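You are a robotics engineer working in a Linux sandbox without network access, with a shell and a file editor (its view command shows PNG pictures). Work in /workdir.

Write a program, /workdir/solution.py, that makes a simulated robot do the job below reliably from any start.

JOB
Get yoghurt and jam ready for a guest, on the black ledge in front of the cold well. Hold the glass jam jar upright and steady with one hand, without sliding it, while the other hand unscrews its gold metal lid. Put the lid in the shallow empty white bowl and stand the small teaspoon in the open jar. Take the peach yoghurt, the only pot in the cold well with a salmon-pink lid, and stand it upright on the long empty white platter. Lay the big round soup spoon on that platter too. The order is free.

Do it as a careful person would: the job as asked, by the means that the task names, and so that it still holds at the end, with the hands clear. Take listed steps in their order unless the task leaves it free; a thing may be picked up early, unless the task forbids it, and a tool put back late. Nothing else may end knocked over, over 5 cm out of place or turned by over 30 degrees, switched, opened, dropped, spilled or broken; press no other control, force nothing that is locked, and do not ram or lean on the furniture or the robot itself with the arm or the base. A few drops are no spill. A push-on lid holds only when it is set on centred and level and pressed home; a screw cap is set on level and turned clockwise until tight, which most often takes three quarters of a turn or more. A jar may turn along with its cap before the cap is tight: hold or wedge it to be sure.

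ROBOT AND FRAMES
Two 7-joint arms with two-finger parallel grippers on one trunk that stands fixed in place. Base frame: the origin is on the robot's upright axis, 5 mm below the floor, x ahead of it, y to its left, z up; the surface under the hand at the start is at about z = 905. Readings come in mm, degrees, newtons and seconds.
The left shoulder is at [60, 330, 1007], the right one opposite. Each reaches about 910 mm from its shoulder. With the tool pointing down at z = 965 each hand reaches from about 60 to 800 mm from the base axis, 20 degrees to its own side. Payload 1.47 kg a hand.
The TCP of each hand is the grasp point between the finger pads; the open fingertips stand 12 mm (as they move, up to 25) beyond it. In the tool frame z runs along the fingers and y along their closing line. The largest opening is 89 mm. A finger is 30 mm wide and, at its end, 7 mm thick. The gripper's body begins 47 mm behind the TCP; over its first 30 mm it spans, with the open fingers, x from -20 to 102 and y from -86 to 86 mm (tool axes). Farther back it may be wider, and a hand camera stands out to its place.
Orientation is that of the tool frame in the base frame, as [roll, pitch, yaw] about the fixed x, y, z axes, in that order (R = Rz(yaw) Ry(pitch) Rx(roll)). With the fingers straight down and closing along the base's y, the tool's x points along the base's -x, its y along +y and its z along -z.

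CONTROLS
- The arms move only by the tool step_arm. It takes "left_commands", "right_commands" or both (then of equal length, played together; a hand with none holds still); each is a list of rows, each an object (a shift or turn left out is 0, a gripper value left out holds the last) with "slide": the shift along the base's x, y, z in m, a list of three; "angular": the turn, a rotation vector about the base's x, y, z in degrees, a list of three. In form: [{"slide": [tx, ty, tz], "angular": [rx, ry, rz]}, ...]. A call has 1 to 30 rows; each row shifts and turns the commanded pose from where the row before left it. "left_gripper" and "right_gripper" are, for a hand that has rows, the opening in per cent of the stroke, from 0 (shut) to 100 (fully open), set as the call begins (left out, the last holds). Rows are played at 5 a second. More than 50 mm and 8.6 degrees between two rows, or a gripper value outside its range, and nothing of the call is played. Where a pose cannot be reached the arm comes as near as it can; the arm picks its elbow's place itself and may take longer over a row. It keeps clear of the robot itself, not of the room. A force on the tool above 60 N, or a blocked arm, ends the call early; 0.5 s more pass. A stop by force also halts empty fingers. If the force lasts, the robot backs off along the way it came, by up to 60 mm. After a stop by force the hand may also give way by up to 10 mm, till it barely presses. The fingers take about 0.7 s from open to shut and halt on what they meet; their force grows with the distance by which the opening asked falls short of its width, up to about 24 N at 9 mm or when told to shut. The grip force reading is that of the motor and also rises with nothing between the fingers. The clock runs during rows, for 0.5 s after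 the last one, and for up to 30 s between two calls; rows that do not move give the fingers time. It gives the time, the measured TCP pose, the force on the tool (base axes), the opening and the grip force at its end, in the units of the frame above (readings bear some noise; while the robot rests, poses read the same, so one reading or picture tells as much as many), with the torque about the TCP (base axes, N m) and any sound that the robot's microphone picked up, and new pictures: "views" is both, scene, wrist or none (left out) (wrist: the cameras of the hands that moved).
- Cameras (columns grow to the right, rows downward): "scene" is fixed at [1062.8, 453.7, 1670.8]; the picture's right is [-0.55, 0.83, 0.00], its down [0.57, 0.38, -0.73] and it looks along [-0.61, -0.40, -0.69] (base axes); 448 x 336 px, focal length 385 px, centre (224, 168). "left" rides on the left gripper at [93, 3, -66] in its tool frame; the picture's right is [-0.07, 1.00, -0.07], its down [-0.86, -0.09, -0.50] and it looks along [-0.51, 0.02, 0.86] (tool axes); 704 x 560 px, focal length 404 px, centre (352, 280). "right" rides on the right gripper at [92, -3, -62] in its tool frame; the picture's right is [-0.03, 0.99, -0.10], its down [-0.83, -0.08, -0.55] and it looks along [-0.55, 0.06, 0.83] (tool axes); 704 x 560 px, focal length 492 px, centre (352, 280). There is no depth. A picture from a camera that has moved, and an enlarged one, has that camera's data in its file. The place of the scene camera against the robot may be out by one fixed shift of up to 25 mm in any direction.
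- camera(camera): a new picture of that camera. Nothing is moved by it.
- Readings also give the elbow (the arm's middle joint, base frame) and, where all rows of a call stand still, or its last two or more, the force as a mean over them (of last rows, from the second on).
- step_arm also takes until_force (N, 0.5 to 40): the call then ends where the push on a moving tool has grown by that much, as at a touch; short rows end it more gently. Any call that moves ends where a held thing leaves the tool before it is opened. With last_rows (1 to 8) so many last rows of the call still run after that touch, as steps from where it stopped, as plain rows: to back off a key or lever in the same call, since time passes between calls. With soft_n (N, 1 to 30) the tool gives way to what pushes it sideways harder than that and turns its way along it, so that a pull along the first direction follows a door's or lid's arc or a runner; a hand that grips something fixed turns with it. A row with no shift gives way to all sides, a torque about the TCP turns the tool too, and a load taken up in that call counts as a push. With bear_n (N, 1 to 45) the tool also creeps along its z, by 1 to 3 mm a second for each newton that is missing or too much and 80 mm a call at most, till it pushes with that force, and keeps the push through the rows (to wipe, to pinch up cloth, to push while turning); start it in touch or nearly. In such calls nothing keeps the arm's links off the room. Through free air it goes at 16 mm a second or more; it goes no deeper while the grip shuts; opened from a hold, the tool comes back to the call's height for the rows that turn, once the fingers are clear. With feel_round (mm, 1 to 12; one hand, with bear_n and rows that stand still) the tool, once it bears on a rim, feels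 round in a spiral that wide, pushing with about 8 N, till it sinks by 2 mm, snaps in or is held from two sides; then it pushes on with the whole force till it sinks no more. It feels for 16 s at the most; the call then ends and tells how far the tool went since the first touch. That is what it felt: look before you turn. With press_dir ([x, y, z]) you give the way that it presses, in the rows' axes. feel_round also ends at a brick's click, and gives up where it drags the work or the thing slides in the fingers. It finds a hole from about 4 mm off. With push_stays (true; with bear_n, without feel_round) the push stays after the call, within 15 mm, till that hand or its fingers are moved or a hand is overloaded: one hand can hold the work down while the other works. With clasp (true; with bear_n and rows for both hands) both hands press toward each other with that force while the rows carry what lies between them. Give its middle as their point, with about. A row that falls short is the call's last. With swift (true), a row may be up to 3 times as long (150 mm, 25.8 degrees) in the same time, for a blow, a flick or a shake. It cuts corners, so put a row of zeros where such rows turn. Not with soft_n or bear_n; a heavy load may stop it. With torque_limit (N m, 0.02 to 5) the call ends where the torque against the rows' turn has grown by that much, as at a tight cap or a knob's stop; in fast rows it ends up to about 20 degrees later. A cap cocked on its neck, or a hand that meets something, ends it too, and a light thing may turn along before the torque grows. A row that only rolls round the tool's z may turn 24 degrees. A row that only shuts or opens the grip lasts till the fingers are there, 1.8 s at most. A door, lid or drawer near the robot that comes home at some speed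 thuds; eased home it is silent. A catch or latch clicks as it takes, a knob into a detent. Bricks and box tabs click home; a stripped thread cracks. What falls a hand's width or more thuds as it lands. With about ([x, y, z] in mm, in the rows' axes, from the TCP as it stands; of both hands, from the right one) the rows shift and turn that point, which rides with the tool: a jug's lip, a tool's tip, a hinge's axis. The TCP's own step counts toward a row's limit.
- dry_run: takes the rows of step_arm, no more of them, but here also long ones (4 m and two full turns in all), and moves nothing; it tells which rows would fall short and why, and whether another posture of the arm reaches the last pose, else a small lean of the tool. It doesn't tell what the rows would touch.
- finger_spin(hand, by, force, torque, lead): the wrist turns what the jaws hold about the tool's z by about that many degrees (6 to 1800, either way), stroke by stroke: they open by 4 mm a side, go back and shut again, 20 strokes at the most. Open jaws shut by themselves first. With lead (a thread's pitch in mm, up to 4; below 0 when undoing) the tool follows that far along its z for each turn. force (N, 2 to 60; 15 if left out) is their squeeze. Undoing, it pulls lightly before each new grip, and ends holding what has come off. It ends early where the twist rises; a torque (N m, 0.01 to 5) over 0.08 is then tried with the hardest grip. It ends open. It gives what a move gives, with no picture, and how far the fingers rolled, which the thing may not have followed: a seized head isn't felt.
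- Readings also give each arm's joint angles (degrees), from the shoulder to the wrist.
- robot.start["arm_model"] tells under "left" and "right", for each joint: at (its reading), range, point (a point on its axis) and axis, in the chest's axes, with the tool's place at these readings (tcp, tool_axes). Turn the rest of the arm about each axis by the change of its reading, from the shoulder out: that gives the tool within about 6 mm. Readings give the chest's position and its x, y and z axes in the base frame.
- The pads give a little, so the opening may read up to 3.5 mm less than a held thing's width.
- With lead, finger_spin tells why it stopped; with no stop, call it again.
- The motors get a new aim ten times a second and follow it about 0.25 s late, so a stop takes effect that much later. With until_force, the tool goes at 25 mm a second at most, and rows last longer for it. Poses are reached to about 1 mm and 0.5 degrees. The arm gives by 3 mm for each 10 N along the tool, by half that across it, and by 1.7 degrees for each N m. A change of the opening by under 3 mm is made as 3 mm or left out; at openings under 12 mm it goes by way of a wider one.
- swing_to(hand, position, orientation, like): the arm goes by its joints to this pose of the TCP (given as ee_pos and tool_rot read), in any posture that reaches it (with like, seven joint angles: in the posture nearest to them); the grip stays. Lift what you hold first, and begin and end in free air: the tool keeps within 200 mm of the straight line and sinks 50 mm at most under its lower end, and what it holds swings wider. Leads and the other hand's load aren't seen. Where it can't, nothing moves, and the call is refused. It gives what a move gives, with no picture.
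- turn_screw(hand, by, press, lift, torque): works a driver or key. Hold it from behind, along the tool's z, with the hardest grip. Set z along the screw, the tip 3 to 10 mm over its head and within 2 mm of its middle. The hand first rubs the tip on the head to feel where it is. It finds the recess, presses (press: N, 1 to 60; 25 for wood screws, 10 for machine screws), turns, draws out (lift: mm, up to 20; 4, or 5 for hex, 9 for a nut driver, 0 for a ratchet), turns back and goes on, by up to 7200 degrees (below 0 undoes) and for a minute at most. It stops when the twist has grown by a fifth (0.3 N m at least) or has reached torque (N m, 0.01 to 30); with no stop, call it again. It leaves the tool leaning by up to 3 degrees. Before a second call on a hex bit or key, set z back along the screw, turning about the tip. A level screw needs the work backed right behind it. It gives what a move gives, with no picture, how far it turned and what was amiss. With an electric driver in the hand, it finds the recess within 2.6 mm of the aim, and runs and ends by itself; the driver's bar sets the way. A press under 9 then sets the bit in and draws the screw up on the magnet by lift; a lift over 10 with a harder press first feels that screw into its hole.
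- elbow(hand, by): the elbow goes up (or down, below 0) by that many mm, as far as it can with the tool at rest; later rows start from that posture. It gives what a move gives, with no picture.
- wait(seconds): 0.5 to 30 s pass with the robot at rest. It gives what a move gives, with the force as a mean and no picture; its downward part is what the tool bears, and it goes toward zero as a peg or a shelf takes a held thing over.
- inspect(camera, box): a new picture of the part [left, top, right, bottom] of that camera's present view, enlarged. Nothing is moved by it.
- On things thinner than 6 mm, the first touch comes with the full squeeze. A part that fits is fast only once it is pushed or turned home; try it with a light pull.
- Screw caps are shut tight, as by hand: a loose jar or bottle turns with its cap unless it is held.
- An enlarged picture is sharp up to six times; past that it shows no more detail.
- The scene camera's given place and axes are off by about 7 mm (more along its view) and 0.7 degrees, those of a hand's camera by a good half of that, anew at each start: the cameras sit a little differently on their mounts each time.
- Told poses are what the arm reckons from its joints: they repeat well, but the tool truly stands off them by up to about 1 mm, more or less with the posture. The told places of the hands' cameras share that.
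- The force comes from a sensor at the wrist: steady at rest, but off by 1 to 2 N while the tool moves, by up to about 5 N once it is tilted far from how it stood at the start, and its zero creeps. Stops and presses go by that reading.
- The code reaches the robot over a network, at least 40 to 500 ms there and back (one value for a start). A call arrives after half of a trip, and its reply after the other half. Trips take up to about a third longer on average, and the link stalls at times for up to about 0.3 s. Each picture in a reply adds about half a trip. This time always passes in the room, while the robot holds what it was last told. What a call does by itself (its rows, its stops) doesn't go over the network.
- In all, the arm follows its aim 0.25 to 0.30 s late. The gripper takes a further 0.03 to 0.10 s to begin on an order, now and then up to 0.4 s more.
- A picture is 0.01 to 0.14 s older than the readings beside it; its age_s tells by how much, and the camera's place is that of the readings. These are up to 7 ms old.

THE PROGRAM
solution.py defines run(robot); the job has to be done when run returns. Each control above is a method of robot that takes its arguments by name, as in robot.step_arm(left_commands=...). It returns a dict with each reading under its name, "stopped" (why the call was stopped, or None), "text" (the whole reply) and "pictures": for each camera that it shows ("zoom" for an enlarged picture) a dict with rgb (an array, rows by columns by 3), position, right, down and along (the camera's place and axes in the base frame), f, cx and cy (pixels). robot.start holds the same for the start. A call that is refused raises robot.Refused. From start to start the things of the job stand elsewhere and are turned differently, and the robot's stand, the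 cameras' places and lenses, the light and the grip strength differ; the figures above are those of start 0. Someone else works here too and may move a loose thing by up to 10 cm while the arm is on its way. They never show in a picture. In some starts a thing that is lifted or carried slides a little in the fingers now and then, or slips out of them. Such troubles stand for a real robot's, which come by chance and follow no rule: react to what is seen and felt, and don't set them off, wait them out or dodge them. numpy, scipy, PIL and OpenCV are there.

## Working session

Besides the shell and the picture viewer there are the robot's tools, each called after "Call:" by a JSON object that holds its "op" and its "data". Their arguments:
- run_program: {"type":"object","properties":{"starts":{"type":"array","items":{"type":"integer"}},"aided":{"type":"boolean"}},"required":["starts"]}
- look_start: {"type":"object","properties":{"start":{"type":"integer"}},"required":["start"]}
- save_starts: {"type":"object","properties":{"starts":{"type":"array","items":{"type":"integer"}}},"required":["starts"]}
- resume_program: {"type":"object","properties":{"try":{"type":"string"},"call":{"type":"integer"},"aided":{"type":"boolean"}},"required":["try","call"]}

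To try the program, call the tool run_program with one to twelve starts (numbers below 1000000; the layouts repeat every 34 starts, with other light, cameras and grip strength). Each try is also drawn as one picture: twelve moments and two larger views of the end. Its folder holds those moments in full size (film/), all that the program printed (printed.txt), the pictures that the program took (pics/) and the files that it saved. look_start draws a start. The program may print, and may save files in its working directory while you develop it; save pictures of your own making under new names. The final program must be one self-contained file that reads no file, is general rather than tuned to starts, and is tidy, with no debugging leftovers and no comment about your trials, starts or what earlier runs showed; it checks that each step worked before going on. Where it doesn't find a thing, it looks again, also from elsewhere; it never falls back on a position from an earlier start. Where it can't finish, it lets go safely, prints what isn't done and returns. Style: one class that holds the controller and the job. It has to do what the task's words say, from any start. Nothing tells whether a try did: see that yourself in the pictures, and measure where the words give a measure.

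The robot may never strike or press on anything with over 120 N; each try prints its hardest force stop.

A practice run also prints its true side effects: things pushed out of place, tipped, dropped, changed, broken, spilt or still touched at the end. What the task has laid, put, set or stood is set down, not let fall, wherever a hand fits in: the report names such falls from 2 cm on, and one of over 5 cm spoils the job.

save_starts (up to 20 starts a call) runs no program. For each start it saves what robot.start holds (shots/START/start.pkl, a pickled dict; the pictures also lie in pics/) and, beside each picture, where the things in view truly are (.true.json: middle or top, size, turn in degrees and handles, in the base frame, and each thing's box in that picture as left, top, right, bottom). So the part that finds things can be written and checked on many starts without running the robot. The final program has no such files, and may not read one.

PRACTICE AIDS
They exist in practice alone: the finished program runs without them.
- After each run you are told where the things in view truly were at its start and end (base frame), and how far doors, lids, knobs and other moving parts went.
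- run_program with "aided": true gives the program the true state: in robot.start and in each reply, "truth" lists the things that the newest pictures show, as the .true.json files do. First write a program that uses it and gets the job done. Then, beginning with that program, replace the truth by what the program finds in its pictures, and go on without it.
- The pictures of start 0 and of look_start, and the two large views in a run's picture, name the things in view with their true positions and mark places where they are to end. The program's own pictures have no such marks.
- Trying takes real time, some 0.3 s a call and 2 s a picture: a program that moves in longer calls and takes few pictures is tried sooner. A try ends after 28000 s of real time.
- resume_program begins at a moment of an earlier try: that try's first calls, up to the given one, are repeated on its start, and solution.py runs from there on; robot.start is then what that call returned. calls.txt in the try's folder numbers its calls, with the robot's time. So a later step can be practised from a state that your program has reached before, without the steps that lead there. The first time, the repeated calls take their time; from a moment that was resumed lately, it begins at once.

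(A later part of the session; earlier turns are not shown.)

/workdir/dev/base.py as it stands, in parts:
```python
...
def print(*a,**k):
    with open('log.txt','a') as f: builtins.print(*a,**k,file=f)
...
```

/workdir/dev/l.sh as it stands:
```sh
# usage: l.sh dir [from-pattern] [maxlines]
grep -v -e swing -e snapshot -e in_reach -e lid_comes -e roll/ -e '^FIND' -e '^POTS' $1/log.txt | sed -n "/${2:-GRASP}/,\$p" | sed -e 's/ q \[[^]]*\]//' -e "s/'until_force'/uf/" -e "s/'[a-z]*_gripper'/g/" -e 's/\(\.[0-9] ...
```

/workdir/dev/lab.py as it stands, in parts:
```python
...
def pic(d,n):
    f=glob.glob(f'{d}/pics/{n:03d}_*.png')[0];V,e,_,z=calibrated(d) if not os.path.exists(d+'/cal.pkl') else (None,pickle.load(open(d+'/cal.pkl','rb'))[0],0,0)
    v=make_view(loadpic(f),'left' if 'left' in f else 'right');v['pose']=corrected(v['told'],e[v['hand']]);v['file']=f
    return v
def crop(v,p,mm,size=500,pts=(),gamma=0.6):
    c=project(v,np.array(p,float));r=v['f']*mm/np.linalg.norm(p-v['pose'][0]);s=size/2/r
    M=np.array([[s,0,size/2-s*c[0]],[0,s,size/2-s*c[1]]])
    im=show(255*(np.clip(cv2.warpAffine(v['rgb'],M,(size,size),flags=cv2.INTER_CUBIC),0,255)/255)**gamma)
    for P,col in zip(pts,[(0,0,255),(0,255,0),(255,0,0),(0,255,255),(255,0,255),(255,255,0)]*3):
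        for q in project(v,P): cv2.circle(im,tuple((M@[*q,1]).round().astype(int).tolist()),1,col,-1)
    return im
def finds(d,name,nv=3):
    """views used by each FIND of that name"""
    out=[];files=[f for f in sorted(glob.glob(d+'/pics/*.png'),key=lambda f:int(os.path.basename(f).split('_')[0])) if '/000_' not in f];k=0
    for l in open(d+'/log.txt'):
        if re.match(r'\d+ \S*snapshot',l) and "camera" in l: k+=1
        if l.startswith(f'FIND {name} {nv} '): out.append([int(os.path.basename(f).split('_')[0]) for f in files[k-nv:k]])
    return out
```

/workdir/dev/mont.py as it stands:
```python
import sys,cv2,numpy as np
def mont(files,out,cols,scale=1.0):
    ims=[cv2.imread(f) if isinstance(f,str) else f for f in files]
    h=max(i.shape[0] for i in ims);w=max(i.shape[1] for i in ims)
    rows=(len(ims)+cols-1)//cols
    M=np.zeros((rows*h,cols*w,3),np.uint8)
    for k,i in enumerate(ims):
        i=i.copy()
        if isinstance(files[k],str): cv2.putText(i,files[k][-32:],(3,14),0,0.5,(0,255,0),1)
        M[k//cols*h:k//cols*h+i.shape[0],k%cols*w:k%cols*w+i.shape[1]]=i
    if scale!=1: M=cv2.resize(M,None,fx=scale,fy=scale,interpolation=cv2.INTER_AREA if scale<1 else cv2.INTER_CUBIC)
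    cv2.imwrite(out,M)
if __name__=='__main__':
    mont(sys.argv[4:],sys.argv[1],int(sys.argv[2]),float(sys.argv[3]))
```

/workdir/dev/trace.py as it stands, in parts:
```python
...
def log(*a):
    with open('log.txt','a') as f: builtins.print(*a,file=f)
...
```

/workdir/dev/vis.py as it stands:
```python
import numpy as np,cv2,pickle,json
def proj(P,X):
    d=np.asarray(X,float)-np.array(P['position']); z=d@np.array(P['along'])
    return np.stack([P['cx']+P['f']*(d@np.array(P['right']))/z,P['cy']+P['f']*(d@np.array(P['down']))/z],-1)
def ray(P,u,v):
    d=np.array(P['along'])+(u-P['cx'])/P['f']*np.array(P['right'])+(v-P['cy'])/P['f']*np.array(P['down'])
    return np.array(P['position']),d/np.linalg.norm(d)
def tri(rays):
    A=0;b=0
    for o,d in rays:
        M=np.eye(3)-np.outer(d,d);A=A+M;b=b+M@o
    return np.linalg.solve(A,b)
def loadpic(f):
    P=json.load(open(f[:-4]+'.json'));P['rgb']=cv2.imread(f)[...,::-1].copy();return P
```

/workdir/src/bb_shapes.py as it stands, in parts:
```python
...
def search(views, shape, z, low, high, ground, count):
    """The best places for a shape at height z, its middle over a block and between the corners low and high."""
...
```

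Call:
{"op": "run_program", "data": {"starts": [9,10,13,14,15,16,17,18,19,20,21,22], "aided": true}}

```text
start 9: the program ran to its end; ended at 447 s after 253 calls; force stops 0; side effects: none; picture: runs/017_start9/film.png
truly, at the start (base frame, mm): apricot jam jar middle [423.0, -110.0, 942.0], turned 148.0 degrees; lid middle [423.0, -110.0, 991.0], turned -133.0 degrees; teaspoon middle [539.0, -146.0, 898.0], turned -75.0 degrees; jam top [423.0, -110.0, 895.0], turned 148.0 degrees; peach yoghurt pot middle [729.0, -304.0, 794.0], turned -23.0 degrees; spare platter middle [510.0, 270.0, 901.0], turned -95.0 degrees; soup spoon middle [358.0, 189.0, 900.0], turned -94.0 degrees; spare bowl middle [411.0, -492.0, 916.0], turned 138.0 degrees; fridge thermostat middle [291.0, -169.0, 781.0], turned to -25.0 degrees (shut -75.0, open 75.0); fridge switch middle [306.0, -85.0, 784.0], turned to 10.0 degrees (shut -10.0, open 10.0); cold well thermostat middle [338.0, 349.0, 781.0], turned to -25.0 degrees (shut -75.0, open 75.0)
truly, at the end (base frame, mm): apricot jam jar middle [424.0, -109.0, 942.0], turned 148.0 degrees; lid middle [411.0, -491.0, 904.0], turned 107.0 degrees; spare bowl top [411.0, -491.0, 897.0], turned 138.0 degrees; jam top [424.0, -109.0, 895.0], turned 148.0 degrees; peach yoghurt pot middle [499.0, 179.0, 928.0], turned 7.0 degrees; spare platter middle [510.0, 270.0, 901.0], turned -95.0 degrees; soup spoon middle [498.0, 308.0, 904.0], turned -109.0 degrees; spare bowl middle [411.0, -491.0, 916.0], turned 138.0 degrees; cereal bowl middle [541.0, -715.0, 925.0], turned -60.0 degrees
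truly, parts that move: fridge thermostat turns from -75 (shut) to 75 (open) degrees: -25 at the start, -25 to -25 on the way, -25 at the end; fridge switch turns from -10 (shut) to 10 (open) degrees: 10 at the start, 10 to 10 on the way, 10 at the end; cold well thermostat turns from -75 (shut) to 75 (open) degrees: -25 at the start, -25 to -25 on the way, -25 at the end; kitchen scale tare button slides from 0 (shut) to 2 (open) mm: -0 at the start, -0 to -0 on the way, -0 at the end; cooling switch turns from -10 (shut) to 10 (open) degrees: 10 at the start, 10 to 10 on the way, 10 at the end
the soup spoon isn't where it was

start 10: the program ran to its end; ended at 508 s after 232 calls; force stops 0; side effects: none; picture: runs/017_start10/film.png
truly, at the start (base frame, mm): apricot jam jar middle [380.0, -273.0, 955.0], turned 28.0 degrees; lid middle [380.0, -273.0, 1003.0], turned 28.0 degrees; spare bowl top [411.0, -463.0, 910.0], turned 3.0 degrees; teaspoon middle [293.0, -376.0, 911.0], turned -94.0 degrees; jam top [380.0, -273.0, 908.0], turned 28.0 degrees; peach yoghurt pot middle [686.0, -334.0, 807.0], turned -22.0 degrees; spare platter middle [470.0, 104.0, 914.0], turned 88.0 degrees; soup spoon middle [314.0, -27.0, 913.0], turned -102.0 degrees; spare bowl middle [411.0, -463.0, 929.0], turned 3.0 degrees; fridge switch middle [259.0, -124.0, 797.0], turned to 10.0 degrees (shut -10.0, open 10.0); fridge thermostat middle [246.0, -208.0, 794.0], turned to -25.0 degrees (shut -75.0, open 75.0); kitchen scale tare button middle [555.0, -613.0, 923.0], slid to -0.0 (shut 0.0, open 2.0)
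truly, at the end (base frame, mm): apricot jam jar middle [380.0, -275.0, 955.0], turned 28.0 degrees; lid middle [406.0, -462.0, 917.0], turned 19.0 degrees; spare bowl top [409.0, -463.0, 910.0], turned 3.0 degrees; jam top [380.0, -275.0, 908.0], turned 28.0 degrees; peach yoghurt pot middle [466.0, 11.0, 941.0], turned -7.0 degrees; spare platter middle [470.0, 104.0, 914.0], turned 88.0 degrees; soup spoon middle [457.0, 142.0, 917.0], turned -93.0 degrees; spare bowl middle [409.0, -463.0, 929.0], turned 3.0 degrees; cereal bowl middle [515.0, -800.0, 938.0], turned -138.0 degrees
truly, parts that move: fridge switch turns from -10 (shut) to 10 (open) degrees: 10 at the start, 10 to 10 on the way, 10 at the end; fridge thermostat turns from -75 (shut) to 75 (open) degrees: -25 at the start, -25 to -25 on the way, -25 at the end; kitchen scale tare button slides from 0 (shut) to 2 (open) mm: -0 at the start, -0 to -0 on the way, -0 at the end

start 13: the program ran to its end; ended at 445 s after 243 calls; force stops 0; side effects: none; picture: runs/017_start13/film.png
truly, at the start (base frame, mm): apricot jam jar middle [344.0, -124.0, 945.0], turned 144.0 degrees; lid middle [344.0, -124.0, 994.0], turned 168.0 degrees; spare bowl top [434.0, -476.0, 900.0], turned 101.0 degrees; teaspoon middle [289.0, -387.0, 901.0], turned 83.0 degrees; peach yoghurt pot middle [715.0, -325.0, 797.0], turned -24.0 degrees; spare platter middle [513.0, 187.0, 904.0], turned -104.0 degrees; soup spoon middle [349.0, 110.0, 903.0], turned -99.0 degrees; spare bowl middle [434.0, -476.0, 919.0], turned 101.0 degrees; fridge thermostat middle [280.0, -180.0, 784.0], turned to -25.0 degrees (shut -75.0, open 75.0); fridge switch middle [297.0, -97.0, 787.0], turned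 to 10.0 degrees (shut -10.0, open 10.0)
truly, at the end (base frame, mm): apricot jam jar middle [344.0, -124.0, 945.0], turned 144.0 degrees; lid middle [436.0, -477.0, 907.0], turned 129.0 degrees; spare bowl top [435.0, -477.0, 900.0], turned 101.0 degrees; peach yoghurt pot middle [492.0, 97.0, 931.0], turned -24.0 degrees; spare platter middle [513.0, 187.0, 904.0], turned -104.0 degrees; soup spoon middle [507.0, 225.0, 907.0], turned -88.0 degrees; spare bowl middle [435.0, -477.0, 919.0], turned 101.0 degrees; cereal bowl middle [542.0, -799.0, 928.0], turned -146.0 degrees
truly, parts that move: fridge thermostat turns from -75 (shut) to 75 (open) degrees: -25 at the start, -25 to -25 on the way, -25 at the end; fridge switch turns from -10 (shut) to 10 (open) degrees: 10 at the start, 10 to 10 on the way, 10 at the end; kitchen scale tare button slides from 0 (shut) to 2 (open) mm: -0 at the start, -0 to -0 on the way, -0 at the end; glass cupboard drawer slides from 0 (shut) to 475 (open) mm: 0 at the start, 0 to 0 on the way, 0 at the end; cold well thermostat turns from -75 (shut) to 75 (open) degrees: -25 at the start, -25 to -25 on the way, -25 at the end

start 14: the program ran to its end; ended at 479 s after 279 calls; force stops 0; side effects: none; picture: runs/017_start14/film.png
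truly, at the start (base frame, mm): apricot jam jar middle [426.0, 191.0, 946.0], turned -175.0 degrees; lid middle [426.0, 191.0, 995.0], turned -97.0 degrees; spare bowl top [468.0, -332.0, 900.0], turned 62.0 degrees; teaspoon middle [320.0, -271.0, 902.0], turned -120.0 degrees; peach yoghurt pot middle [702.0, -317.0, 797.0], turned -23.0 degrees; spare platter middle [525.0, 411.0, 905.0], turned -99.0 degrees; soup spoon middle [344.0, 256.0, 904.0], turned -90.0 degrees; spare bowl middle [468.0, -332.0, 919.0], turned 62.0 degrees; foil lid middle [610.0, -69.0, 822.0], its own corners [[582.0, -71.0, 824.0], [617.0, -98.0, 831.0], [639.0, -67.0, 820.0], [604.0, -42.0, 814.0]], 100% lying open; foil lid middle [634.0, -29.0, 826.0], its own corners [[609.0, -28.0, 811.0], [623.0, -45.0, 850.0], [658.0, -29.0, 841.0], [643.0, -13.0, 804.0]], 64% lying open; foil lid middle [640.0, -69.0, 823.0], its own corners [[628.0, -83.0, 845.0], [655.0, -47.0, 839.0], [652.0, -55.0, 801.0], [626.0, -89.0, 808.0]], 21% lying open; cream cheese portion middle [636.0, -35.0, 822.0], turned -48.0 degrees; cream cheese portion middle [647.0, -74.0, 823.0], turned 53.0 degrees; foil lid middle [635.0, 1.0, 820.0], its own corners [[616.0, 22.0, 813.0], [618.0, -23.0, 811.0], [654.0, -19.0, 827.0], [650.0, 24.0, 829.0]], 100% lying open; foil lid middle [636.0, -38.0, 806.0], its own corners [[607.0, -41.0, 806.0], [643.0, -63.0, 823.0], [665.0, -35.0, 807.0], [629.0, -14.0, 791.0]], 100% lying open; foil lid middle [659.0, -93.0, 816.0], its own corners [[639.0, -76.0, 804.0], [640.0, -113.0, 830.0], [679.0, -109.0, 828.0], [676.0, -74.0, 804.0]], 98% lying open
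truly, at the end (base frame, mm): apricot jam jar middle [427.0, 191.0, 946.0], turned -175.0 degrees; lid middle [468.0, -332.0, 907.0], turned 143.0 degrees; spare bowl top [468.0, -332.0, 900.0], turned 62.0 degrees; teaspoon middle [426.0, 192.0, 961.0], turned -51.0 degrees; peach yoghurt pot middle [511.0, 320.0, 931.0], turned -37.0 degrees; spare platter middle [525.0, 411.0, 905.0], turned -99.0 degrees; soup spoon middle [514.0, 450.0, 908.0], turned -83.0 degrees; spare bowl middle [468.0, -332.0, 919.0], turned 62.0 degrees; foil lid middle [510.0, 318.0, 965.0], its own corners [[475.0, 315.0, 965.0], [516.0, 284.0, 965.0], [547.0, 325.0, 965.0], [506.0, 356.0, 965.0]], 100% lying open; kitchen scale middle [584.0, -562.0, 903.0], turned -107.0 degrees; side plate middle [485.0, 805.0, 917.0], turned -92.0 degrees; side plate middle [485.0, 805.0, 911.0], turned -99.0 degrees; side plate middle [485.0, 805.0, 904.0], turned -113.0 degrees; cereal bowl middle [547.0, -789.0, 928.0], turned -115.0 degrees
truly, parts that move: cold well thermostat turns from -75 (shut) to 75 (open) degrees: -25 at the start, -25 to -25 on the way, -25 at the end; kitchen scale tare button slides from 0 (shut) to 2 (open) mm: -0 at the start, -0 to -0 on the way, -0 at the end; fridge switch turns from -10 (shut) to 10 (open) degrees: 10 at the start, 10 to 10 on the way, 10 at the end; cooling switch turns from -10 (shut) to 10 (open) degrees: 10 at the start, 10 to 10 on the way, 10 at the end; canopy light switch turns from -10 (shut) to 10 (open) degrees: 10 at the start, 10 to 10 on the way, 10 at the end

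start 15: the program ran to its end; ended at 459 s after 265 calls; force stops 0; side effects: none; picture: runs/017_start15/film.png
truly, at the start (base frame, mm): apricot jam jar middle [438.0, -217.0, 951.0], turned 49.0 degrees; lid middle [438.0, -217.0, 999.0], turned 73.0 degrees; spare bowl top [430.0, -467.0, 906.0], turned 88.0 degrees; teaspoon middle [577.0, -369.0, 907.0], turned -110.0 degrees; jam top [438.0, -217.0, 904.0], turned 49.0 degrees; peach yoghurt pot middle [782.0, -270.0, 803.0], turned -16.0 degrees; spare platter middle [533.0, 92.0, 910.0], turned 93.0 degrees; soup spoon middle [378.0, -2.0, 909.0], turned -90.0 degrees; spare bowl middle [430.0, -467.0, 924.0], turned 88.0 degrees; fridge thermostat middle [331.0, -190.0, 790.0], turned to -25.0 degrees (shut -75.0, open 75.0); fridge switch middle [335.0, -105.0, 792.0], turned to 10.0 degrees (shut -10.0, open 10.0)
truly, at the end (base frame, mm): apricot jam jar middle [438.0, -218.0, 951.0], turned 49.0 degrees; lid middle [431.0, -466.0, 913.0], turned 32.0 degrees; spare bowl top [429.0, -466.0, 906.0], turned 88.0 degrees; peach yoghurt pot middle [538.0, -1.0, 937.0], turned -14.0 degrees; spare platter middle [533.0, 92.0, 910.0], turned 93.0 degrees; soup spoon middle [420.0, 88.0, 909.0], turned -83.0 degrees; spare bowl middle [429.0, -466.0, 924.0], turned 88.0 degrees
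truly, parts that move: fridge thermostat turns from -75 (shut) to 75 (open) degrees: -25 at the start, -25 to -25 on the way, -25 at the end; fridge switch turns from -10 (shut) to 10 (open) degrees: 10 at the start, 10 to 10 on the way, 10 at the end; kitchen scale tare button slides from 0 (shut) to 2 (open) mm: -0 at the start, -0 to -0 on the way, -0 at the end
the soup spoon isn't where it was
no hand has a way to the soup spoon
no hand has a way to the soup spoon
no hand has a way to the soup spoon
no hand has a way to the soup spoon
no hand has a way to the soup spoon
no hand has a way to the soup spoon
no hand has a way to the soup spoon
no hand has a way to the soup spoon
no hand has a way to the soup spoon
not done: the soup spoon hasn't been brought to the platter

start 16: the program ran to its end; ended at 505 s after 260 calls; force stops 0; side effects: none; picture: runs/017_start16/film.png
truly, at the start (base frame, mm): apricot jam jar middle [388.0, -251.0, 958.0], turned 62.0 degrees; lid middle [388.0, -251.0, 1007.0], turned 127.0 degrees; spare bowl top [451.0, -515.0, 913.0], turned -83.0 degrees; teaspoon middle [375.0, -385.0, 914.0], turned -5.0 degrees; jam top [388.0, -251.0, 911.0], turned 62.0 degrees; peach yoghurt pot middle [724.0, -346.0, 810.0], turned -23.0 degrees; spare platter middle [481.0, -15.0, 917.0], turned -95.0 degrees; soup spoon middle [336.0, -83.0, 916.0], turned 94.0 degrees; spare bowl middle [451.0, -515.0, 932.0], turned -83.0 degrees; fridge switch middle [300.0, -129.0, 800.0], turned to 10.0 degrees (shut -10.0, open 10.0); kitchen scale tare button middle [634.0, -636.0, 926.0], slid to -0.0 (shut 0.0, open 2.0); fridge thermostat middle [285.0, -213.0, 797.0], turned to -25.0 degrees (shut -75.0,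 open 75.0)
truly, at the end (base frame, mm): apricot jam jar middle [388.0, -251.0, 958.0], turned 63.0 degrees; lid middle [450.0, -515.0, 920.0], turned 8.0 degrees; spare bowl top [451.0, -515.0, 913.0], turned -83.0 degrees; teaspoon middle [386.0, -249.0, 974.0], turned -93.0 degrees; jam top [388.0, -251.0, 911.0], turned 63.0 degrees; peach yoghurt pot middle [474.0, -108.0, 944.0], turned 83.0 degrees; spare platter middle [481.0, -15.0, 917.0], turned -95.0 degrees; soup spoon middle [469.0, 20.0, 920.0], turned 100.0 degrees; spare bowl middle [451.0, -515.0, 932.0], turned -83.0 degrees
truly, parts that move: fridge switch turns from -10 (shut) to 10 (open) degrees: 10 at the start, 10 to 10 on the way, 10 at the end; kitchen scale tare button slides from 0 (shut) to 2 (open) mm: -0 at the start, -0 to -0 on the way, -0 at the end; fridge thermostat turns from -75 (shut) to 75 (open) degrees: -25 at the start, -25 to -25 on the way, -25 at the end; glass cupboard drawer slides from 0 (shut) to 475 (open) mm: 0 at the start, 0 to 0 on the way, 0 at the end
the right hand met something on its way to the soup spoon
the right hand met something on its way to the pot

start 17: the program ran to its end; ended at 443 s after 258 calls; force stops 0; side effects: none; picture: runs/017_start17/film.png
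truly, at the start (base frame, mm): apricot jam jar middle [520.0, -142.0, 958.0], turned -78.0 degrees; lid middle [520.0, -142.0, 1006.0], turned -13.0 degrees; spare bowl top [352.0, -502.0, 912.0], turned -113.0 degrees; teaspoon middle [366.0, -324.0, 913.0], turned 85.0 degrees; peach yoghurt pot middle [703.0, -277.0, 809.0], turned -19.0 degrees; spare platter middle [454.0, 174.0, 917.0], turned 96.0 degrees; soup spoon middle [317.0, 49.0, 915.0], turned -101.0 degrees; spare bowl middle [352.0, -502.0, 931.0], turned -113.0 degrees; fridge thermostat middle [256.0, -176.0, 796.0], turned to -25.0 degrees (shut -75.0, open 75.0); fridge switch middle [264.0, -91.0, 799.0], turned to 10.0 degrees (shut -10.0, open 10.0)
truly, at the end (base frame, mm): lid middle [354.0, -502.0, 919.0], turned -134.0 degrees; spare bowl top [352.0, -502.0, 912.0], turned -113.0 degrees; peach yoghurt pot middle [462.0, 81.0, 943.0], turned -4.0 degrees; spare platter middle [454.0, 174.0, 917.0], turned 96.0 degrees; soup spoon middle [437.0, 208.0, 919.0], turned -99.0 degrees; spare bowl middle [352.0, -502.0, 931.0], turned -113.0 degrees; side plate middle [408.0, 827.0, 947.0], turned -96.0 degrees; side plate middle [408.0, 828.0, 941.0], turned -101.0 degrees; side plate middle [408.0, 827.0, 935.0], turned -89.0 degrees; side plate middle [408.0, 828.0, 928.0], turned -88.0 degrees; side plate middle [408.0, 828.0, 922.0], turned -95.0 degrees; cereal bowl middle [532.0, -738.0, 938.0], turned -31.0 degrees; side plate middle [408.0, 827.0, 916.0], turned -109.0 degrees; kitchen scale middle [594.0, -518.0, 915.0], turned -52.0 degrees
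truly, parts that move: fridge thermostat turns from -75 (shut) to 75 (open) degrees: -25 at the start, -25 to -25 on the way, -25 at the end; fridge switch turns from -10 (shut) to 10 (open) degrees: 10 at the start, 10 to 10 on the way, 10 at the end; kitchen scale tare button slides from 0 (shut) to 2 (open) mm: -0 at the start, -0 to -0 on the way, -0 at the end; cold well thermostat turns from -75 (shut) to 75 (open) degrees: -25 at the start, -25 to -25 on the way, -25 at the end; glass cupboard drawer slides from 0 (shut) to 475 (open) mm: 0 at the start, 0 to 0 on the way, 0 at the end
the teaspoon isn't where it was

start 18: the program ran to its end; ended at 410 s after 236 calls; force stops 0; side effects: none; picture: runs/017_start18/film.png
truly, at the start (base frame, mm): apricot jam jar middle [359.0, -219.0, 948.0], turned 105.0 degrees; lid middle [359.0, -219.0, 996.0], turned 107.0 degrees; spare bowl top [317.0, -562.0, 903.0], turned 17.0 degrees; teaspoon middle [447.0, -341.0, 904.0], turned 73.0 degrees; jam top [359.0, -219.0, 901.0], turned 105.0 degrees; peach yoghurt pot middle [683.0, -337.0, 800.0], turned -22.0 degrees; spare platter middle [420.0, 267.0, 907.0], turned -75.0 degrees; soup spoon middle [343.0, -61.0, 906.0], turned -89.0 degrees; spare bowl middle [317.0, -562.0, 922.0], turned 17.0 degrees; kitchen scale tare button middle [497.0, -636.0, 916.0], slid to -0.0 (shut 0.0, open 2.0); kitchen scale middle [598.0, -617.0, 906.0], turned -112.0 degrees; cereal bowl middle [508.0, -808.0, 929.0], turned -51.0 degrees; fridge switch middle [255.0, -128.0, 789.0], turned to 10.0 degrees (shut -10.0, open 10.0)
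truly, at the end (base frame, mm): apricot jam jar middle [359.0, -219.0, 948.0], turned 105.0 degrees; lid middle [318.0, -561.0, 910.0], turned 68.0 degrees; spare bowl top [318.0, -561.0, 903.0], turned 17.0 degrees; jam top [359.0, -219.0, 901.0], turned 105.0 degrees; peach yoghurt pot middle [443.0, 179.0, 934.0], turned 24.0 degrees; spare platter middle [420.0, 267.0, 907.0], turned -75.0 degrees; soup spoon middle [397.0, 298.0, 910.0], turned -90.0 degrees; spare bowl middle [318.0, -561.0, 922.0], turned 17.0 degrees; side plate middle [445.0, 782.0, 913.0], turned -98.0 degrees; side plate middle [445.0, 782.0, 907.0], turned -112.0 degrees; cereal bowl middle [508.0, -808.0, 929.0], turned -51.0 degrees; kitchen scale middle [598.0, -617.0, 906.0], turned -112.0 degrees
truly, parts that move: kitchen scale tare button slides from 0 (shut) to 2 (open) mm: -0 at the start, -0 to -0 on the way, -0 at the end; fridge switch turns from -10 (shut) to 10 (open) degrees: 10 at the start, 10 to 10 on the way, 10 at the end; fridge thermostat turns from -75 (shut) to 75 (open) degrees: -25 at the start, -25 to -25 on the way, -25 at the end; cold well thermostat turns from -75 (shut) to 75 (open) degrees: -25 at the start, -25 to -25 on the way, -25 at the end

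start 19: the program ran to its end; ended at 438 s after 227 calls; force stops 0; side effects: none; picture: runs/017_start19/film.png
truly, at the start (base frame, mm): apricot jam jar middle [387.0, -129.0, 942.0], turned 165.0 degrees; lid middle [387.0, -129.0, 991.0], turned -117.0 degrees; spare bowl top [381.0, -488.0, 897.0], turned 5.0 degrees; teaspoon middle [429.0, -235.0, 898.0], turned 175.0 degrees; jam top [387.0, -129.0, 895.0], turned 165.0 degrees; peach yoghurt pot middle [689.0, -301.0, 794.0], turned -22.0 degrees; spare platter middle [445.0, 114.0, 901.0], turned -94.0 degrees; soup spoon middle [293.0, 73.0, 900.0], turned 93.0 degrees; spare bowl middle [381.0, -488.0, 916.0], turned 5.0 degrees; fridge thermostat middle [248.0, -177.0, 781.0], turned to -25.0 degrees (shut -75.0, open 75.0); fridge switch middle [261.0, -92.0, 784.0], turned to 10.0 degrees (shut -10.0, open 10.0); kitchen scale middle [639.0, -531.0, 900.0], turned -91.0 degrees; foil lid middle [688.0, -303.0, 827.0], its own corners [[655.0, -315.0, 827.0], [703.0, -334.0, 827.0], [722.0, -286.0, 827.0], [674.0, -267.0, 827.0]], 100% lying open
truly, at the end (base frame, mm): apricot jam jar middle [388.0, -130.0, 942.0], turned 164.0 degrees; lid middle [380.0, -490.0, 904.0], turned 122.0 degrees; spare bowl top [382.0, -489.0, 897.0], turned 5.0 degrees; teaspoon middle [388.0, -128.0, 958.0], turned -65.0 degrees; jam top [388.0, -130.0, 895.0], turned 164.0 degrees; peach yoghurt pot middle [439.0, 23.0, 928.0], turned -22.0 degrees; spare platter middle [445.0, 114.0, 901.0], turned -94.0 degrees; soup spoon middle [435.0, 147.0, 904.0], turned 102.0 degrees; spare bowl middle [382.0, -489.0, 916.0], turned 5.0 degrees; side plate middle [450.0, 817.0, 932.0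], turned -99.0 degrees; side plate middle [450.0, 818.0, 926.0], turned -104.0 degrees; side plate middle [450.0, 817.0, 919.0], turned -92.0 degrees; side plate middle [450.0, 818.0, 913.0], turned -91.0 degrees; side plate middle [450.0, 818.0, 907.0], turned -98.0 degrees; side plate middle [450.0, 817.0, 901.0], turned -111.0 degrees; cold well thermostat middle [281.0, 342.0, 781.0], turned to -25.0 degrees (shut -75.0, open 75.0)
truly, parts that move: fridge thermostat turns from -75 (shut) to 75 (open) degrees: -25 at the start, -25 to -25 on the way, -25 at the end; fridge switch turns from -10 (shut) to 10 (open) degrees: 10 at the start, 10 to 10 on the way, 10 at the end; kitchen scale tare button slides from 0 (shut) to 2 (open) mm: -0 at the start, -0 to -0 on the way, -0 at the end; cold well thermostat turns from -75 (shut) to 75 (open) degrees: -25 at the start, -25 to -25 on the way, -25 at the end

start 20: the program ran to its end; ended at 441 s after 256 calls; force stops 0; side effects: none; picture: runs/017_start20/film.png
truly, at the start (base frame, mm): apricot jam jar middle [544.0, -41.0, 942.0], turned 82.0 degrees; lid middle [544.0, -41.0, 990.0], turned 82.0 degrees; spare bowl top [445.0, -177.0, 897.0], turned 89.0 degrees; teaspoon middle [460.0, 65.0, 898.0], turned -89.0 degrees; jam top [544.0, -41.0, 895.0], turned 82.0 degrees; peach yoghurt pot middle [711.0, -346.0, 794.0], turned -25.0 degrees; spare platter middle [516.0, 314.0, 901.0], turned -97.0 degrees; soup spoon middle [384.0, 291.0, 900.0], turned -106.0 degrees; spare bowl middle [445.0, -177.0, 916.0], turned 89.0 degrees; fridge switch middle [294.0, -115.0, 783.0], turned to 10.0 degrees (shut -10.0, open 10.0)
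truly, at the end (base frame, mm): apricot jam jar middle [544.0, -41.0, 942.0], turned 82.0 degrees; lid middle [444.0, -178.0, 904.0], turned 42.0 degrees; teaspoon middle [542.0, -54.0, 962.0], turned 94.0 degrees; jam top [544.0, -41.0, 895.0], turned 82.0 degrees; peach yoghurt pot middle [510.0, 222.0, 928.0], turned -22.0 degrees; spare platter middle [516.0, 314.0, 901.0], turned -97.0 degrees; soup spoon middle [506.0, 355.0, 904.0], turned -111.0 degrees; side plate middle [499.0, 722.0, 932.0], turned -110.0 degrees; side plate middle [499.0, 723.0, 925.0], turned -115.0 degrees; side plate middle [499.0, 723.0, 919.0], turned -104.0 degrees; side plate middle [499.0, 723.0, 913.0], turned -103.0 degrees; side plate middle [499.0, 723.0, 907.0], turned -109.0 degrees; side plate middle [499.0, 723.0, 901.0], turned -123.0 degrees; kitchen scale middle [610.0, -645.0, 900.0], turned -95.0 degrees; cereal bowl middle [563.0, -791.0, 926.0], turned -97.0 degrees
truly, parts that move: fridge switch turns from -10 (shut) to 10 (open) degrees: 10 at the start, 10 to 10 on the way, 10 at the end; kitchen scale tare button slides from 0 (shut) to 2 (open) mm: -0 at the start, -0 to -0 on the way, -0 at the end; fridge thermostat turns from -75 (shut) to 75 (open) degrees: -25 at the start, -25 to -25 on the way, -25 at the end; cold well thermostat turns from -75 (shut) to 75 (open) degrees: -25 at the start, -25 to -25 on the way, -25 at the end
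the teaspoon isn't where it was

start 21: the program ran to its end; ended at 410 s after 230 calls; force stops 0; side effects: none; picture: runs/017_start21/film.png
truly, at the start (base frame, mm): apricot jam jar middle [589.0, -171.0, 961.0], turned 170.0 degrees; lid middle [589.0, -171.0, 1010.0], turned -124.0 degrees; spare bowl top [536.0, -412.0, 915.0], turned -81.0 degrees; teaspoon middle [457.0, -212.0, 916.0], turned 161.0 degrees; jam top [589.0, -171.0, 913.0], turned 170.0 degrees; peach yoghurt pot middle [794.0, -171.0, 812.0], turned -13.0 degrees; spare platter middle [518.0, 314.0, 920.0], turned -83.0 degrees; soup spoon middle [417.0, -60.0, 919.0], turned 174.0 degrees; spare bowl middle [536.0, -412.0, 934.0], turned -81.0 degrees; fridge thermostat middle [339.0, -118.0, 799.0], turned to -25.0 degrees (shut -75.0, open 75.0)
truly, at the end (base frame, mm): apricot jam jar middle [588.0, -171.0, 961.0], turned 170.0 degrees; lid middle [537.0, -413.0, 922.0], turned 116.0 degrees; spare bowl top [536.0, -412.0, 915.0], turned -81.0 degrees; jam top [588.0, -171.0, 913.0], turned 170.0 degrees; peach yoghurt pot middle [529.0, 222.0, 946.0], turned -15.0 degrees; spare platter middle [518.0, 314.0, 920.0], turned -83.0 degrees; soup spoon middle [498.0, 344.0, 923.0], turned 112.0 degrees; spare bowl middle [536.0, -412.0, 934.0], turned -81.0 degrees
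truly, parts that move: fridge thermostat turns from -75 (shut) to 75 (open) degrees: -25 at the start, -25 to -25 on the way, -25 at the end; fridge switch turns from -10 (shut) to 10 (open) degrees: 10 at the start, 10 to 10 on the way, 10 at the end; kitchen scale tare button slides from 0 (shut) to 2 (open) mm: -0 at the start, -0 to -0 on the way, -0 at the end; glass cupboard drawer slides from 0 (shut) to 475 (open) mm: 0 at the start, 0 to 0 on the way, 0 at the end

start 22: the program ran to its end; ended at 442 s after 259 calls; force stops 0; side effects: none; picture: runs/017_start22/film.png
truly, at the start (base frame, mm): apricot jam jar middle [465.0, -173.0, 942.0], turned -179.0 degrees; lid middle [465.0, -173.0, 990.0], turned -179.0 degrees; spare bowl top [411.0, -343.0, 897.0], turned 156.0 degrees; teaspoon middle [473.0, -54.0, 898.0], turned -180.0 degrees; peach yoghurt pot middle [717.0, -307.0, 794.0], turned -17.0 degrees; spare platter middle [440.0, 304.0, 901.0], turned -89.0 degrees; soup spoon middle [306.0, 252.0, 900.0], turned -95.0 degrees; spare bowl middle [411.0, -343.0, 916.0], turned 156.0 degrees; fridge thermostat middle [268.0, -217.0, 781.0], turned to -25.0 degrees (shut -75.0, open 75.0); fridge switch middle [274.0, -132.0, 783.0], turned to 10.0 degrees (shut -10.0, open 10.0); butter portion middle [630.0, 124.0, 811.0], turned -46.0 degrees; foil lid middle [620.0, 4.0, 816.0], its own corners [[600.0, 23.0, 810.0], [606.0, -22.0, 807.0], [641.0, -15.0, 823.0], [633.0, 28.0, 825.0]], 100% lying open; butter portion middle [610.0, 139.0, 791.0], turned 85.0 degrees; butter portion middle [631.0, 161.0, 804.0], turned 110.0 degrees; foil lid middle [622.0, -26.0, 822.0], its own corners [[597.0, -27.0, 807.0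], [613.0, -43.0, 846.0], [646.0, -24.0, 837.0], [630.0, -9.0, 800.0]], 64% lying open; butter portion middle [621.0, 97.0, 792.0], turned 111.0 degrees
truly, at the end (base frame, mm): apricot jam jar middle [465.0, -173.0, 942.0], turned -179.0 degrees; lid middle [411.0, -342.0, 904.0], turned 141.0 degrees; spare bowl top [411.0, -342.0, 897.0], turned 156.0 degrees; peach yoghurt pot middle [439.0, 215.0, 928.0], turned -14.0 degrees; spare platter middle [440.0, 304.0, 901.0], turned -89.0 degrees; soup spoon middle [424.0, 341.0, 904.0], turned -75.0 degrees; spare bowl middle [411.0, -342.0, 916.0], turned 156.0 degrees; side plate middle [395.0, 790.0, 901.0], turned -107.0 degrees; kitchen scale middle [612.0, -574.0, 900.0], turned -79.0 degrees; foil lid middle [439.0, 213.0, 961.0], its own corners [[408.0, 197.0, 961.0], [458.0, 184.0, 961.0], [471.0, 234.0, 961.0], [421.0, 246.0, 960.0]], 100% lying open
truly, parts that move: fridge thermostat turns from -75 (shut) to 75 (open) degrees: -25 at the start, -25 to -25 on the way, -25 at the end; fridge switch turns from -10 (shut) to 10 (open) degrees: 10 at the start, 10 to 10 on the way, 10 at the end; kitchen scale tare button slides from 0 (shut) to 2 (open) mm: -0 at the start, -0 to -0 on the way, -0 at the end
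the teaspoon isn't where it was
```

```bash
cd /workdir && cat > dev/end.py <<'EOF'
"""From aided logs: last true state, jumps, jar drift."""
import sys,re,numpy as np
for d in sys.argv[1:]:
    T={};first={};o=[];jm=0
    for l in open(d+'/log.txt'):
        m=re.match(r'\s+TRUE (\w+) (.*)',l)
        if m:
            f=[float(v) for v in re.findall(r'-?\d+\.?\d*',m[2])];k=m[1]
            if k in T and abs(f[2]-T[k][2])<2 and np.hypot(f[0]-T[k][0],f[1]-T[k][1])>6 and abs(f[2]-first[k][2])<2: o.append(f'{k} jump {int(f[0]-T[k][0])},{int(f[1]-T[k][1])} rot {f[3]-T[k][3]:.0f}')
            T[k]=f;first.setdefault(k,f)
        if re.search('leant|hardest|thud|REFUSED',l): o.append('!'+l[:30].strip()+'..'+l[-70:].strip())
    t,j=T['tea'],T['jar']
    print(d[5:],f'tea off {np.hypot(t[0]-j[0],t[1]-j[1]):.0f} tilt {t[4]:.0f} foot {t[5]-j[5]:.0f}; jar moved {np.hypot(j[0]-first["jar"][0],j[1]-first["jar"][1]):.0f};',f'tilts {T["pot"][4]:.0f} {T["lid"][4]:.0f} {T["soup"][4]:.0f}',*o)
EOF
python3 dev/end.py runs/017*; W=150 sh dev/l.sh runs/017_start16 'GRASP soup' 16 | grep -v -e 'TRUE [^s]' -e grip;  W=150 sh dev/l.sh runs/017_start16 'GRASP pot' 12 | grep -v -e 'TRUE [^p]' -e grip; grep -e 'GRASP pot' -e 'CARRY' runs/017_start16/log.txt
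```

```text
017_start10 tea off 2 tilt 66 foot 0; jar moved 2; tilts 0 0 0
017_start13 tea off 2 tilt 66 foot -1; jar moved 0; tilts 0 0 0 !REFUSED swing_to it found no w..REFUSED swing_to it found no way there; nothing moved !REFUSED swing_to it found no w..REFUSED swing_to it found no way there; nothing moved !REFUSED swing_to it found no w..REFUSED swing_to it found no way there; nothing moved
017_start14 tea off 1 tilt 65 foot 1; jar moved 1; tilts 0 0 1
017_start15 tea off 1 tilt 66 foot -1; jar moved 0; tilts 0 0 17 soup jump 36,87 rot 0 soup jump 6,3 rot 7
017_start16 tea off 3 tilt 66 foot 0; jar moved 0; tilts 1 0 0 soup jump 1,-41 rot 0
017_start17 tea off 1 tilt 66 foot 1; jar moved 0; tilts 0 0 0 tea jump -56,26 rot -10
017_start18 tea off 1 tilt 66 foot 0; jar moved 1; tilts 0 0 1
017_start19 tea off 1 tilt 66 foot 0; jar moved 1; tilts 0 0 4
017_start20 tea off 13 tilt 78 foot 1; jar moved 0; tilts 1 0 1 tea jump 2,-62 rot 0
017_start21 tea off 1 tilt 66 foot 1; jar moved 0; tilts 1 0 1
017_start22 tea off 1 tilt 65 foot 0; jar moved 0; tilts 0 0 0
017_start9 tea off 2 tilt 66 foot 0; jar moved 1; tilts 0 0 3 soup jump 17,-74 rot 0 !REFUSED swing_to it found no w..REFUSED swing_to it found no way there; nothing moved
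GRASP soup spoon right [336.  -74.7 932.4] 94 0 [-8.  0.  7.]
CONFIRM soup spoon [-0.3  0.5 -0. ] -0.2 0.94 seen 1.0
NOTE soup spoon [336.2 -82.1 907.6] 94.0 0.98 0.91
42 take_flat/feel_down/move r 1  t 86.2 [335.4,-74.0,1032.4] [-180,0,94] F [0.1,-0.3,-0.2] w 28.1 0.0   
43 take_flat/feel_down/move r 16 {uf: 3} t 90.2 [335.6,-74.1,953.8] [-180,0,94] F [0.3,-0.1,0.0] w 28.1 0.1   
      TRUE soup [337,-124,916] 94.0 0 [907.0,925.0] [[339.0,-149.0,916.0]]
44 take_flat/feel_down/move r 7 {uf: 3} t 92.1 [336.1,-74.3,946.1] [-180,0,94] F [0.1,-0.2,0.5] w 28.1 0.1  stopped in row 6 (right hand): the force o
      TRUE soup [338,-124,916] 94.0 2 [906.0,926.0] [[339.0,-149.0,916.0]]
FELT soup spoon 13.7
TROUBLE the right hand met something on its way to the soup spoon
45 serve/back_out/move r 9  t 94.7 [335.5,-74.3,1032.9] [-180,0,94] F [0.2,-0.4,0.0] w 28.1 0.1   
      TRUE soup [337,-125,916] 94.0 0 [907.0,925.0] [[339.0,-149.0,916.0]]
NOTE soup spoon [ 337.2 -123.6  907.5] 94.0 0.98 0.95
GRASP soup spoon right [ 339.2 -153.   932.2] 94 0 [30.  0.  7.]
GRASP pot right [ 726.8 -345.9  814.8] 3 10 [  2.   0. -29.]
CONFIRM pot [-0.2  0.   0. ] 0.0 0.98 seen 1.0
NOTE pot [ 723.3 -346.1  777.6] 0.0 0.98 0.96
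147 serve_yoghurt/reach_in/move r 21 {uf: 4} t 295.2 [720.1,-346.9,856.3] [-180,-10,3] F [1.1,-1.1,1.0] w 88.4 0.3  stopped in row 14 (right hand): th
TROUBLE the right hand met something on its way to the pot
148 serve/back_out/move r 6  t 297.2 [708.9,-346.3,912.6] [180,-10,3] F [0.9,-0.8,0.2] w 88.4 0.0   
NOTE pot [ 723.2 -345.9  777.6] 0.0 0.99 0.88
GRASP pot right [ 721.2 -347.4  813.7] 35 10 [  8.  -0. -29.]
CONFIRM pot [ 0.  -0.2  0. ] -0.0 0.98 seen 1.0
CARRY soup spoon right 35 3 [474.  -8. 936.] 100 top 126
CARRY lid right 20 3 [ 450. -515.  939.] 10 top 150
GRASP pot right [ 726.8 -345.9  814.8] 3 10 [  2.   0. -29.]
GRASP pot right [ 721.2 -347.4  813.7] 35 10 [  8.  -0. -29.]
CARRY pot right 27 4 [ 475. -109.  948.] 140 top 80
CARRY teaspoon right 8 3 [ 388. -253. 1034.] 93 top 242
```

```bash
cd /workdir && grep -e '^NOTE soup' -e '^NOTE platter' -e 'TRUE soup' runs/017_start15/log.txt | head -6; cat > /tmp/v.py <<'EOF'
exec(open('/workdir/dev/lab.py').read())
d='runs/017_start15'
ns=finds(d,'soup spoon')[0];print(ns)
cv2.imwrite('/tmp/a.png',np.hstack([crop(pic(d,n),np.array([420,88,909.]),120,450) for n in ns]))
EOF
python3 /tmp/v.py
```

```text
      TRUE soup [378, -2, 909] -90.0 0 [900.0, 918.0] [[378.0, 22.0, 908.0]]
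NOTE platter [532.2  92.2 898.3] 93.2 1.003 0.83
NOTE soup spoon [377.8  -3.4 900.1] 270.2 0.991 0.95
NOTE soup spoon [377.7  -3.3 900.1] 270.3 0.991 0.94
      TRUE soup [414, 85, 909] -90.0 0 [900.0, 918.0] [[414.0, 110.0, 908.0]]
      TRUE soup [420, 88, 909] -83.0 17 [893.0, 925.0] [[417.0, 112.0, 909.0]]
[69, 73, 76]
```

View /tmp/a.png

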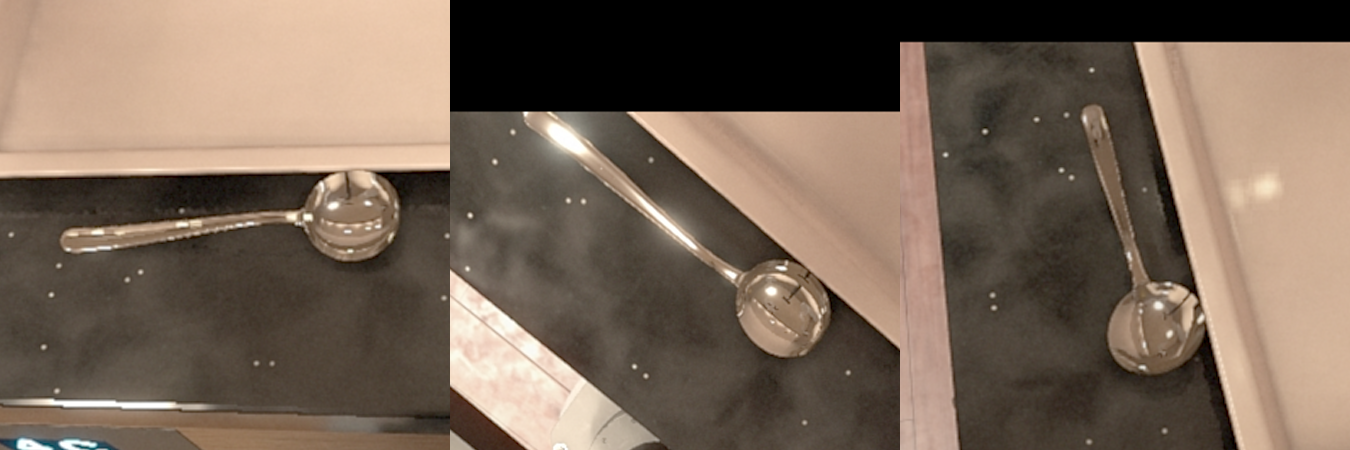

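```bash
cd /workdir && grep -m8 '^POTS' runs/017_start16/log.txt | cut -c1-80; grep -B3 "TROUBLE" runs/017_start22/log.txt | grep -e CONF; grep -h 'CONFIRM teaspoon' runs/017*/log.txt | awk '{print $(NF-2), $NF}' | paste -sd'|' ; echo; grep -h 'CONFIRM soup' runs/017*/log.txt | awk '{print $(NF-2), $NF}' | paste -sd'|'; python3 - <<'EOF'
import glob,re
for d in sorted(glob.glob('/workdir/runs/01[2-7]*')):
    W={}
    L=open(d+'/log.txt').read().split('\n')
    for l in L:
        m=re.match(r'\s+INHAND (\w+) (.*)',l)
        if m:
            f=[float(v) for v in re.findall(r'-?\d+\.?\d*',m[2])]
            if m[1] in('tea','soup') and f[5]>16: continue
            dev=max(map(abs,f[:3]))
            if dev>6.5 or abs(f[3]-f[4])>4: W.setdefault(m[1],f)
    if W: print(d[14:],W)
EOF
cat > /tmp/v.py <<'EOF'
exec(open('/workdir/dev/lab.py').read())
fs=[]
for d in ('runs/017_start22','runs/017_start21'):
    files=[f for f in sorted(glob.glob(d+'/pics/*.png'),key=lambda f:int(os.path.basename(f).split('_')[0])) if '/000_' not in f];k=0;on=0
    for l in open(d+'/log.txt'):
        if re.match(r'\d+ \S*snapshot',l) and "camera" in l: k+=1
        if l.startswith('FELT teaspoon'): on=1;n=0
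        if on and l.startswith('CONFIRM'):
            n+=1
            if n in(1,3): fs.append(files[k-1])
print(fs)
mont('/tmp/a.png',3,0.7,fs[:6])
EOF
python3 /tmp/v.py
```

```text
POTS [ 953. -303.  778.] 0.92 [36, 35, 35]
POTS [ 797. -356.  778.] 0.95 [35, 35, 35]
POTS [ 943. -377.  778.] 0.83 [-16, -22]
POTS [ 806. -282.  778.] 0.94 [-21, -21]
POTS [ 870. -367.  777.] 0.95 [35, 35]
POTS [ 880. -293.  778.] 0.77 [35, 35, 35]
POTS [ 723. -346.  778.] 0.89 [6, 6, 7]
POTS [ 797. -356.  777.] 0.94 [35, 34, 35]
CONFIRM teaspoon [ 8.5  0.1 -0. ] 0.5 0.98 seen 0.5
0.93 1.0|0.96 0.48|0.91 1.0|0.97 0.48|0.91 1.0|0.96 0.43|0.91 1.0|0.93 0.42|0.93 1.0|0.92 0.62|0.95 1.0|0.33 0.53|0.88 1.0|0.88 0.55|0.92 1.0|0.95 0.47|0.93 1.0|0.93 0.45|0.95 1.0|0.51 1.0|0.96 1.0|0.88 1.0|0.95 1.0|0.98 0.41|0.96 1.0|0.98 0.5|0.96 1.0|0.97 0.48|0.91 1.0|0.98 0.39

0.95 1.0|0.91 0.78|0.8 1.0|0.93 1.0|0.91 0.89|0.85 1.0|0.9 0.9|0.9 1.0|0.84 0.92|0.95 1.0|0.2 0.88|0.94 1.0|0.97 0.73|0.87 0.73|0.76 0.73|0.93 0.92|0.93 1.0|0.74 1.0|0.95 1.0|0.9 0.53|0.87 0.73|0.92 1.0|0.87 0.55|0.77 0.78|0.9 0.93|0.76 0.62|0.82 0.64|0.93 1.0|0.92 0.5|0.81 0.76|0.94 1.0|0.91 1.0|0.82 1.0|0.94 0.89|0.31 1.0|0.97 0.75|0.95 0.81|0.89 0.75
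012_start3 {'tea': [1.5, 0.7, -1.8, 6.0, 0.0, 8.4]}
012_start4 {'pot': [-3.6, -1.6, 14.8, 4.0, 0.0, 69.2]}
012_start6 {'tea': [2.4, 7.1, 49.5, 1.0, 16.0, 0.0]}
016_start23 {'tea': [3.3, 0.5, -1.7, 5.0, 0.0, 8.9]}
017_start15 {'pot': [3.4, 1.3, -1.2, 5.0, 0.0, 64.5]}
017_start17 {'tea': [-0.8, -1.9, -3.9, 86.0, 0.0, 3.6]}
017_start18 {'lid': [-0.7, -0.4, -7.5, 0.0, 0.0, 60.5], 'tea': [0.7, -0.0, -2.8, 5.0, 0.0, 9.0]}
017_start9 {'soup': [-1.9, -0.8, 6.2, 9.0, 0.0, 8.2]}
['runs/017_start22/pics/199_right.png', 'runs/017_start22/pics/223_right.png', 'runs/017_start22/pics/237_left.png', 'runs/017_start21/pics/192_right.png', 'runs/017_start21/pics/205_left.png'][ WARN:0@0.292] global loadsave.cpp:275 findDecoder imread_('t'): can't open/read file: check file path/integrity
[ WARN:0@0.292] global loadsave.cpp:275 findDecoder imread_('m'): can't open/read file: check file path/integrity
[ WARN:0@0.292] global loadsave.cpp:275 findDecoder imread_('p'): can't open/read file: check file path/integrity
[ WARN:0@0.292] global loadsave.cpp:275 findDecoder imread_('a'): can't open/read file: check file path/integrity
[ WARN:0@0.293] global loadsave.cpp:275 findDecoder imread_('p'): can't open/read file: check file path/integrity
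[ WARN:0@0.293] global loadsave.cpp:275 findDecoder imread_('n'): can't open/read file: check file path/integrity
[ WARN:0@0.293] global loadsave.cpp:275 findDecoder imread_('g'): can't open/read file: check file path/integrity
Traceback (most recent call last):
  File "/tmp/v.py", line 12, in <module>
    mont('/tmp/a.png',3,0.7,fs[:6])
    ~~~~^^^^^^^^^^^^^^^^^^^^^^^^^^^
  File "/workdir/dev/mont.py", line 4, in mont
    h=max(i.shape[0] for i in ims);w=max(i.shape[1] for i in ims)
  File "/workdir/dev/mont.py", line 4, in <genexpr>
    h=max(i.shape[0] for i in ims);w=max(i.shape[1] for i in ims)
          ^^^^^^^
AttributeError: 'NoneType' object has no attribute 'shape'
```

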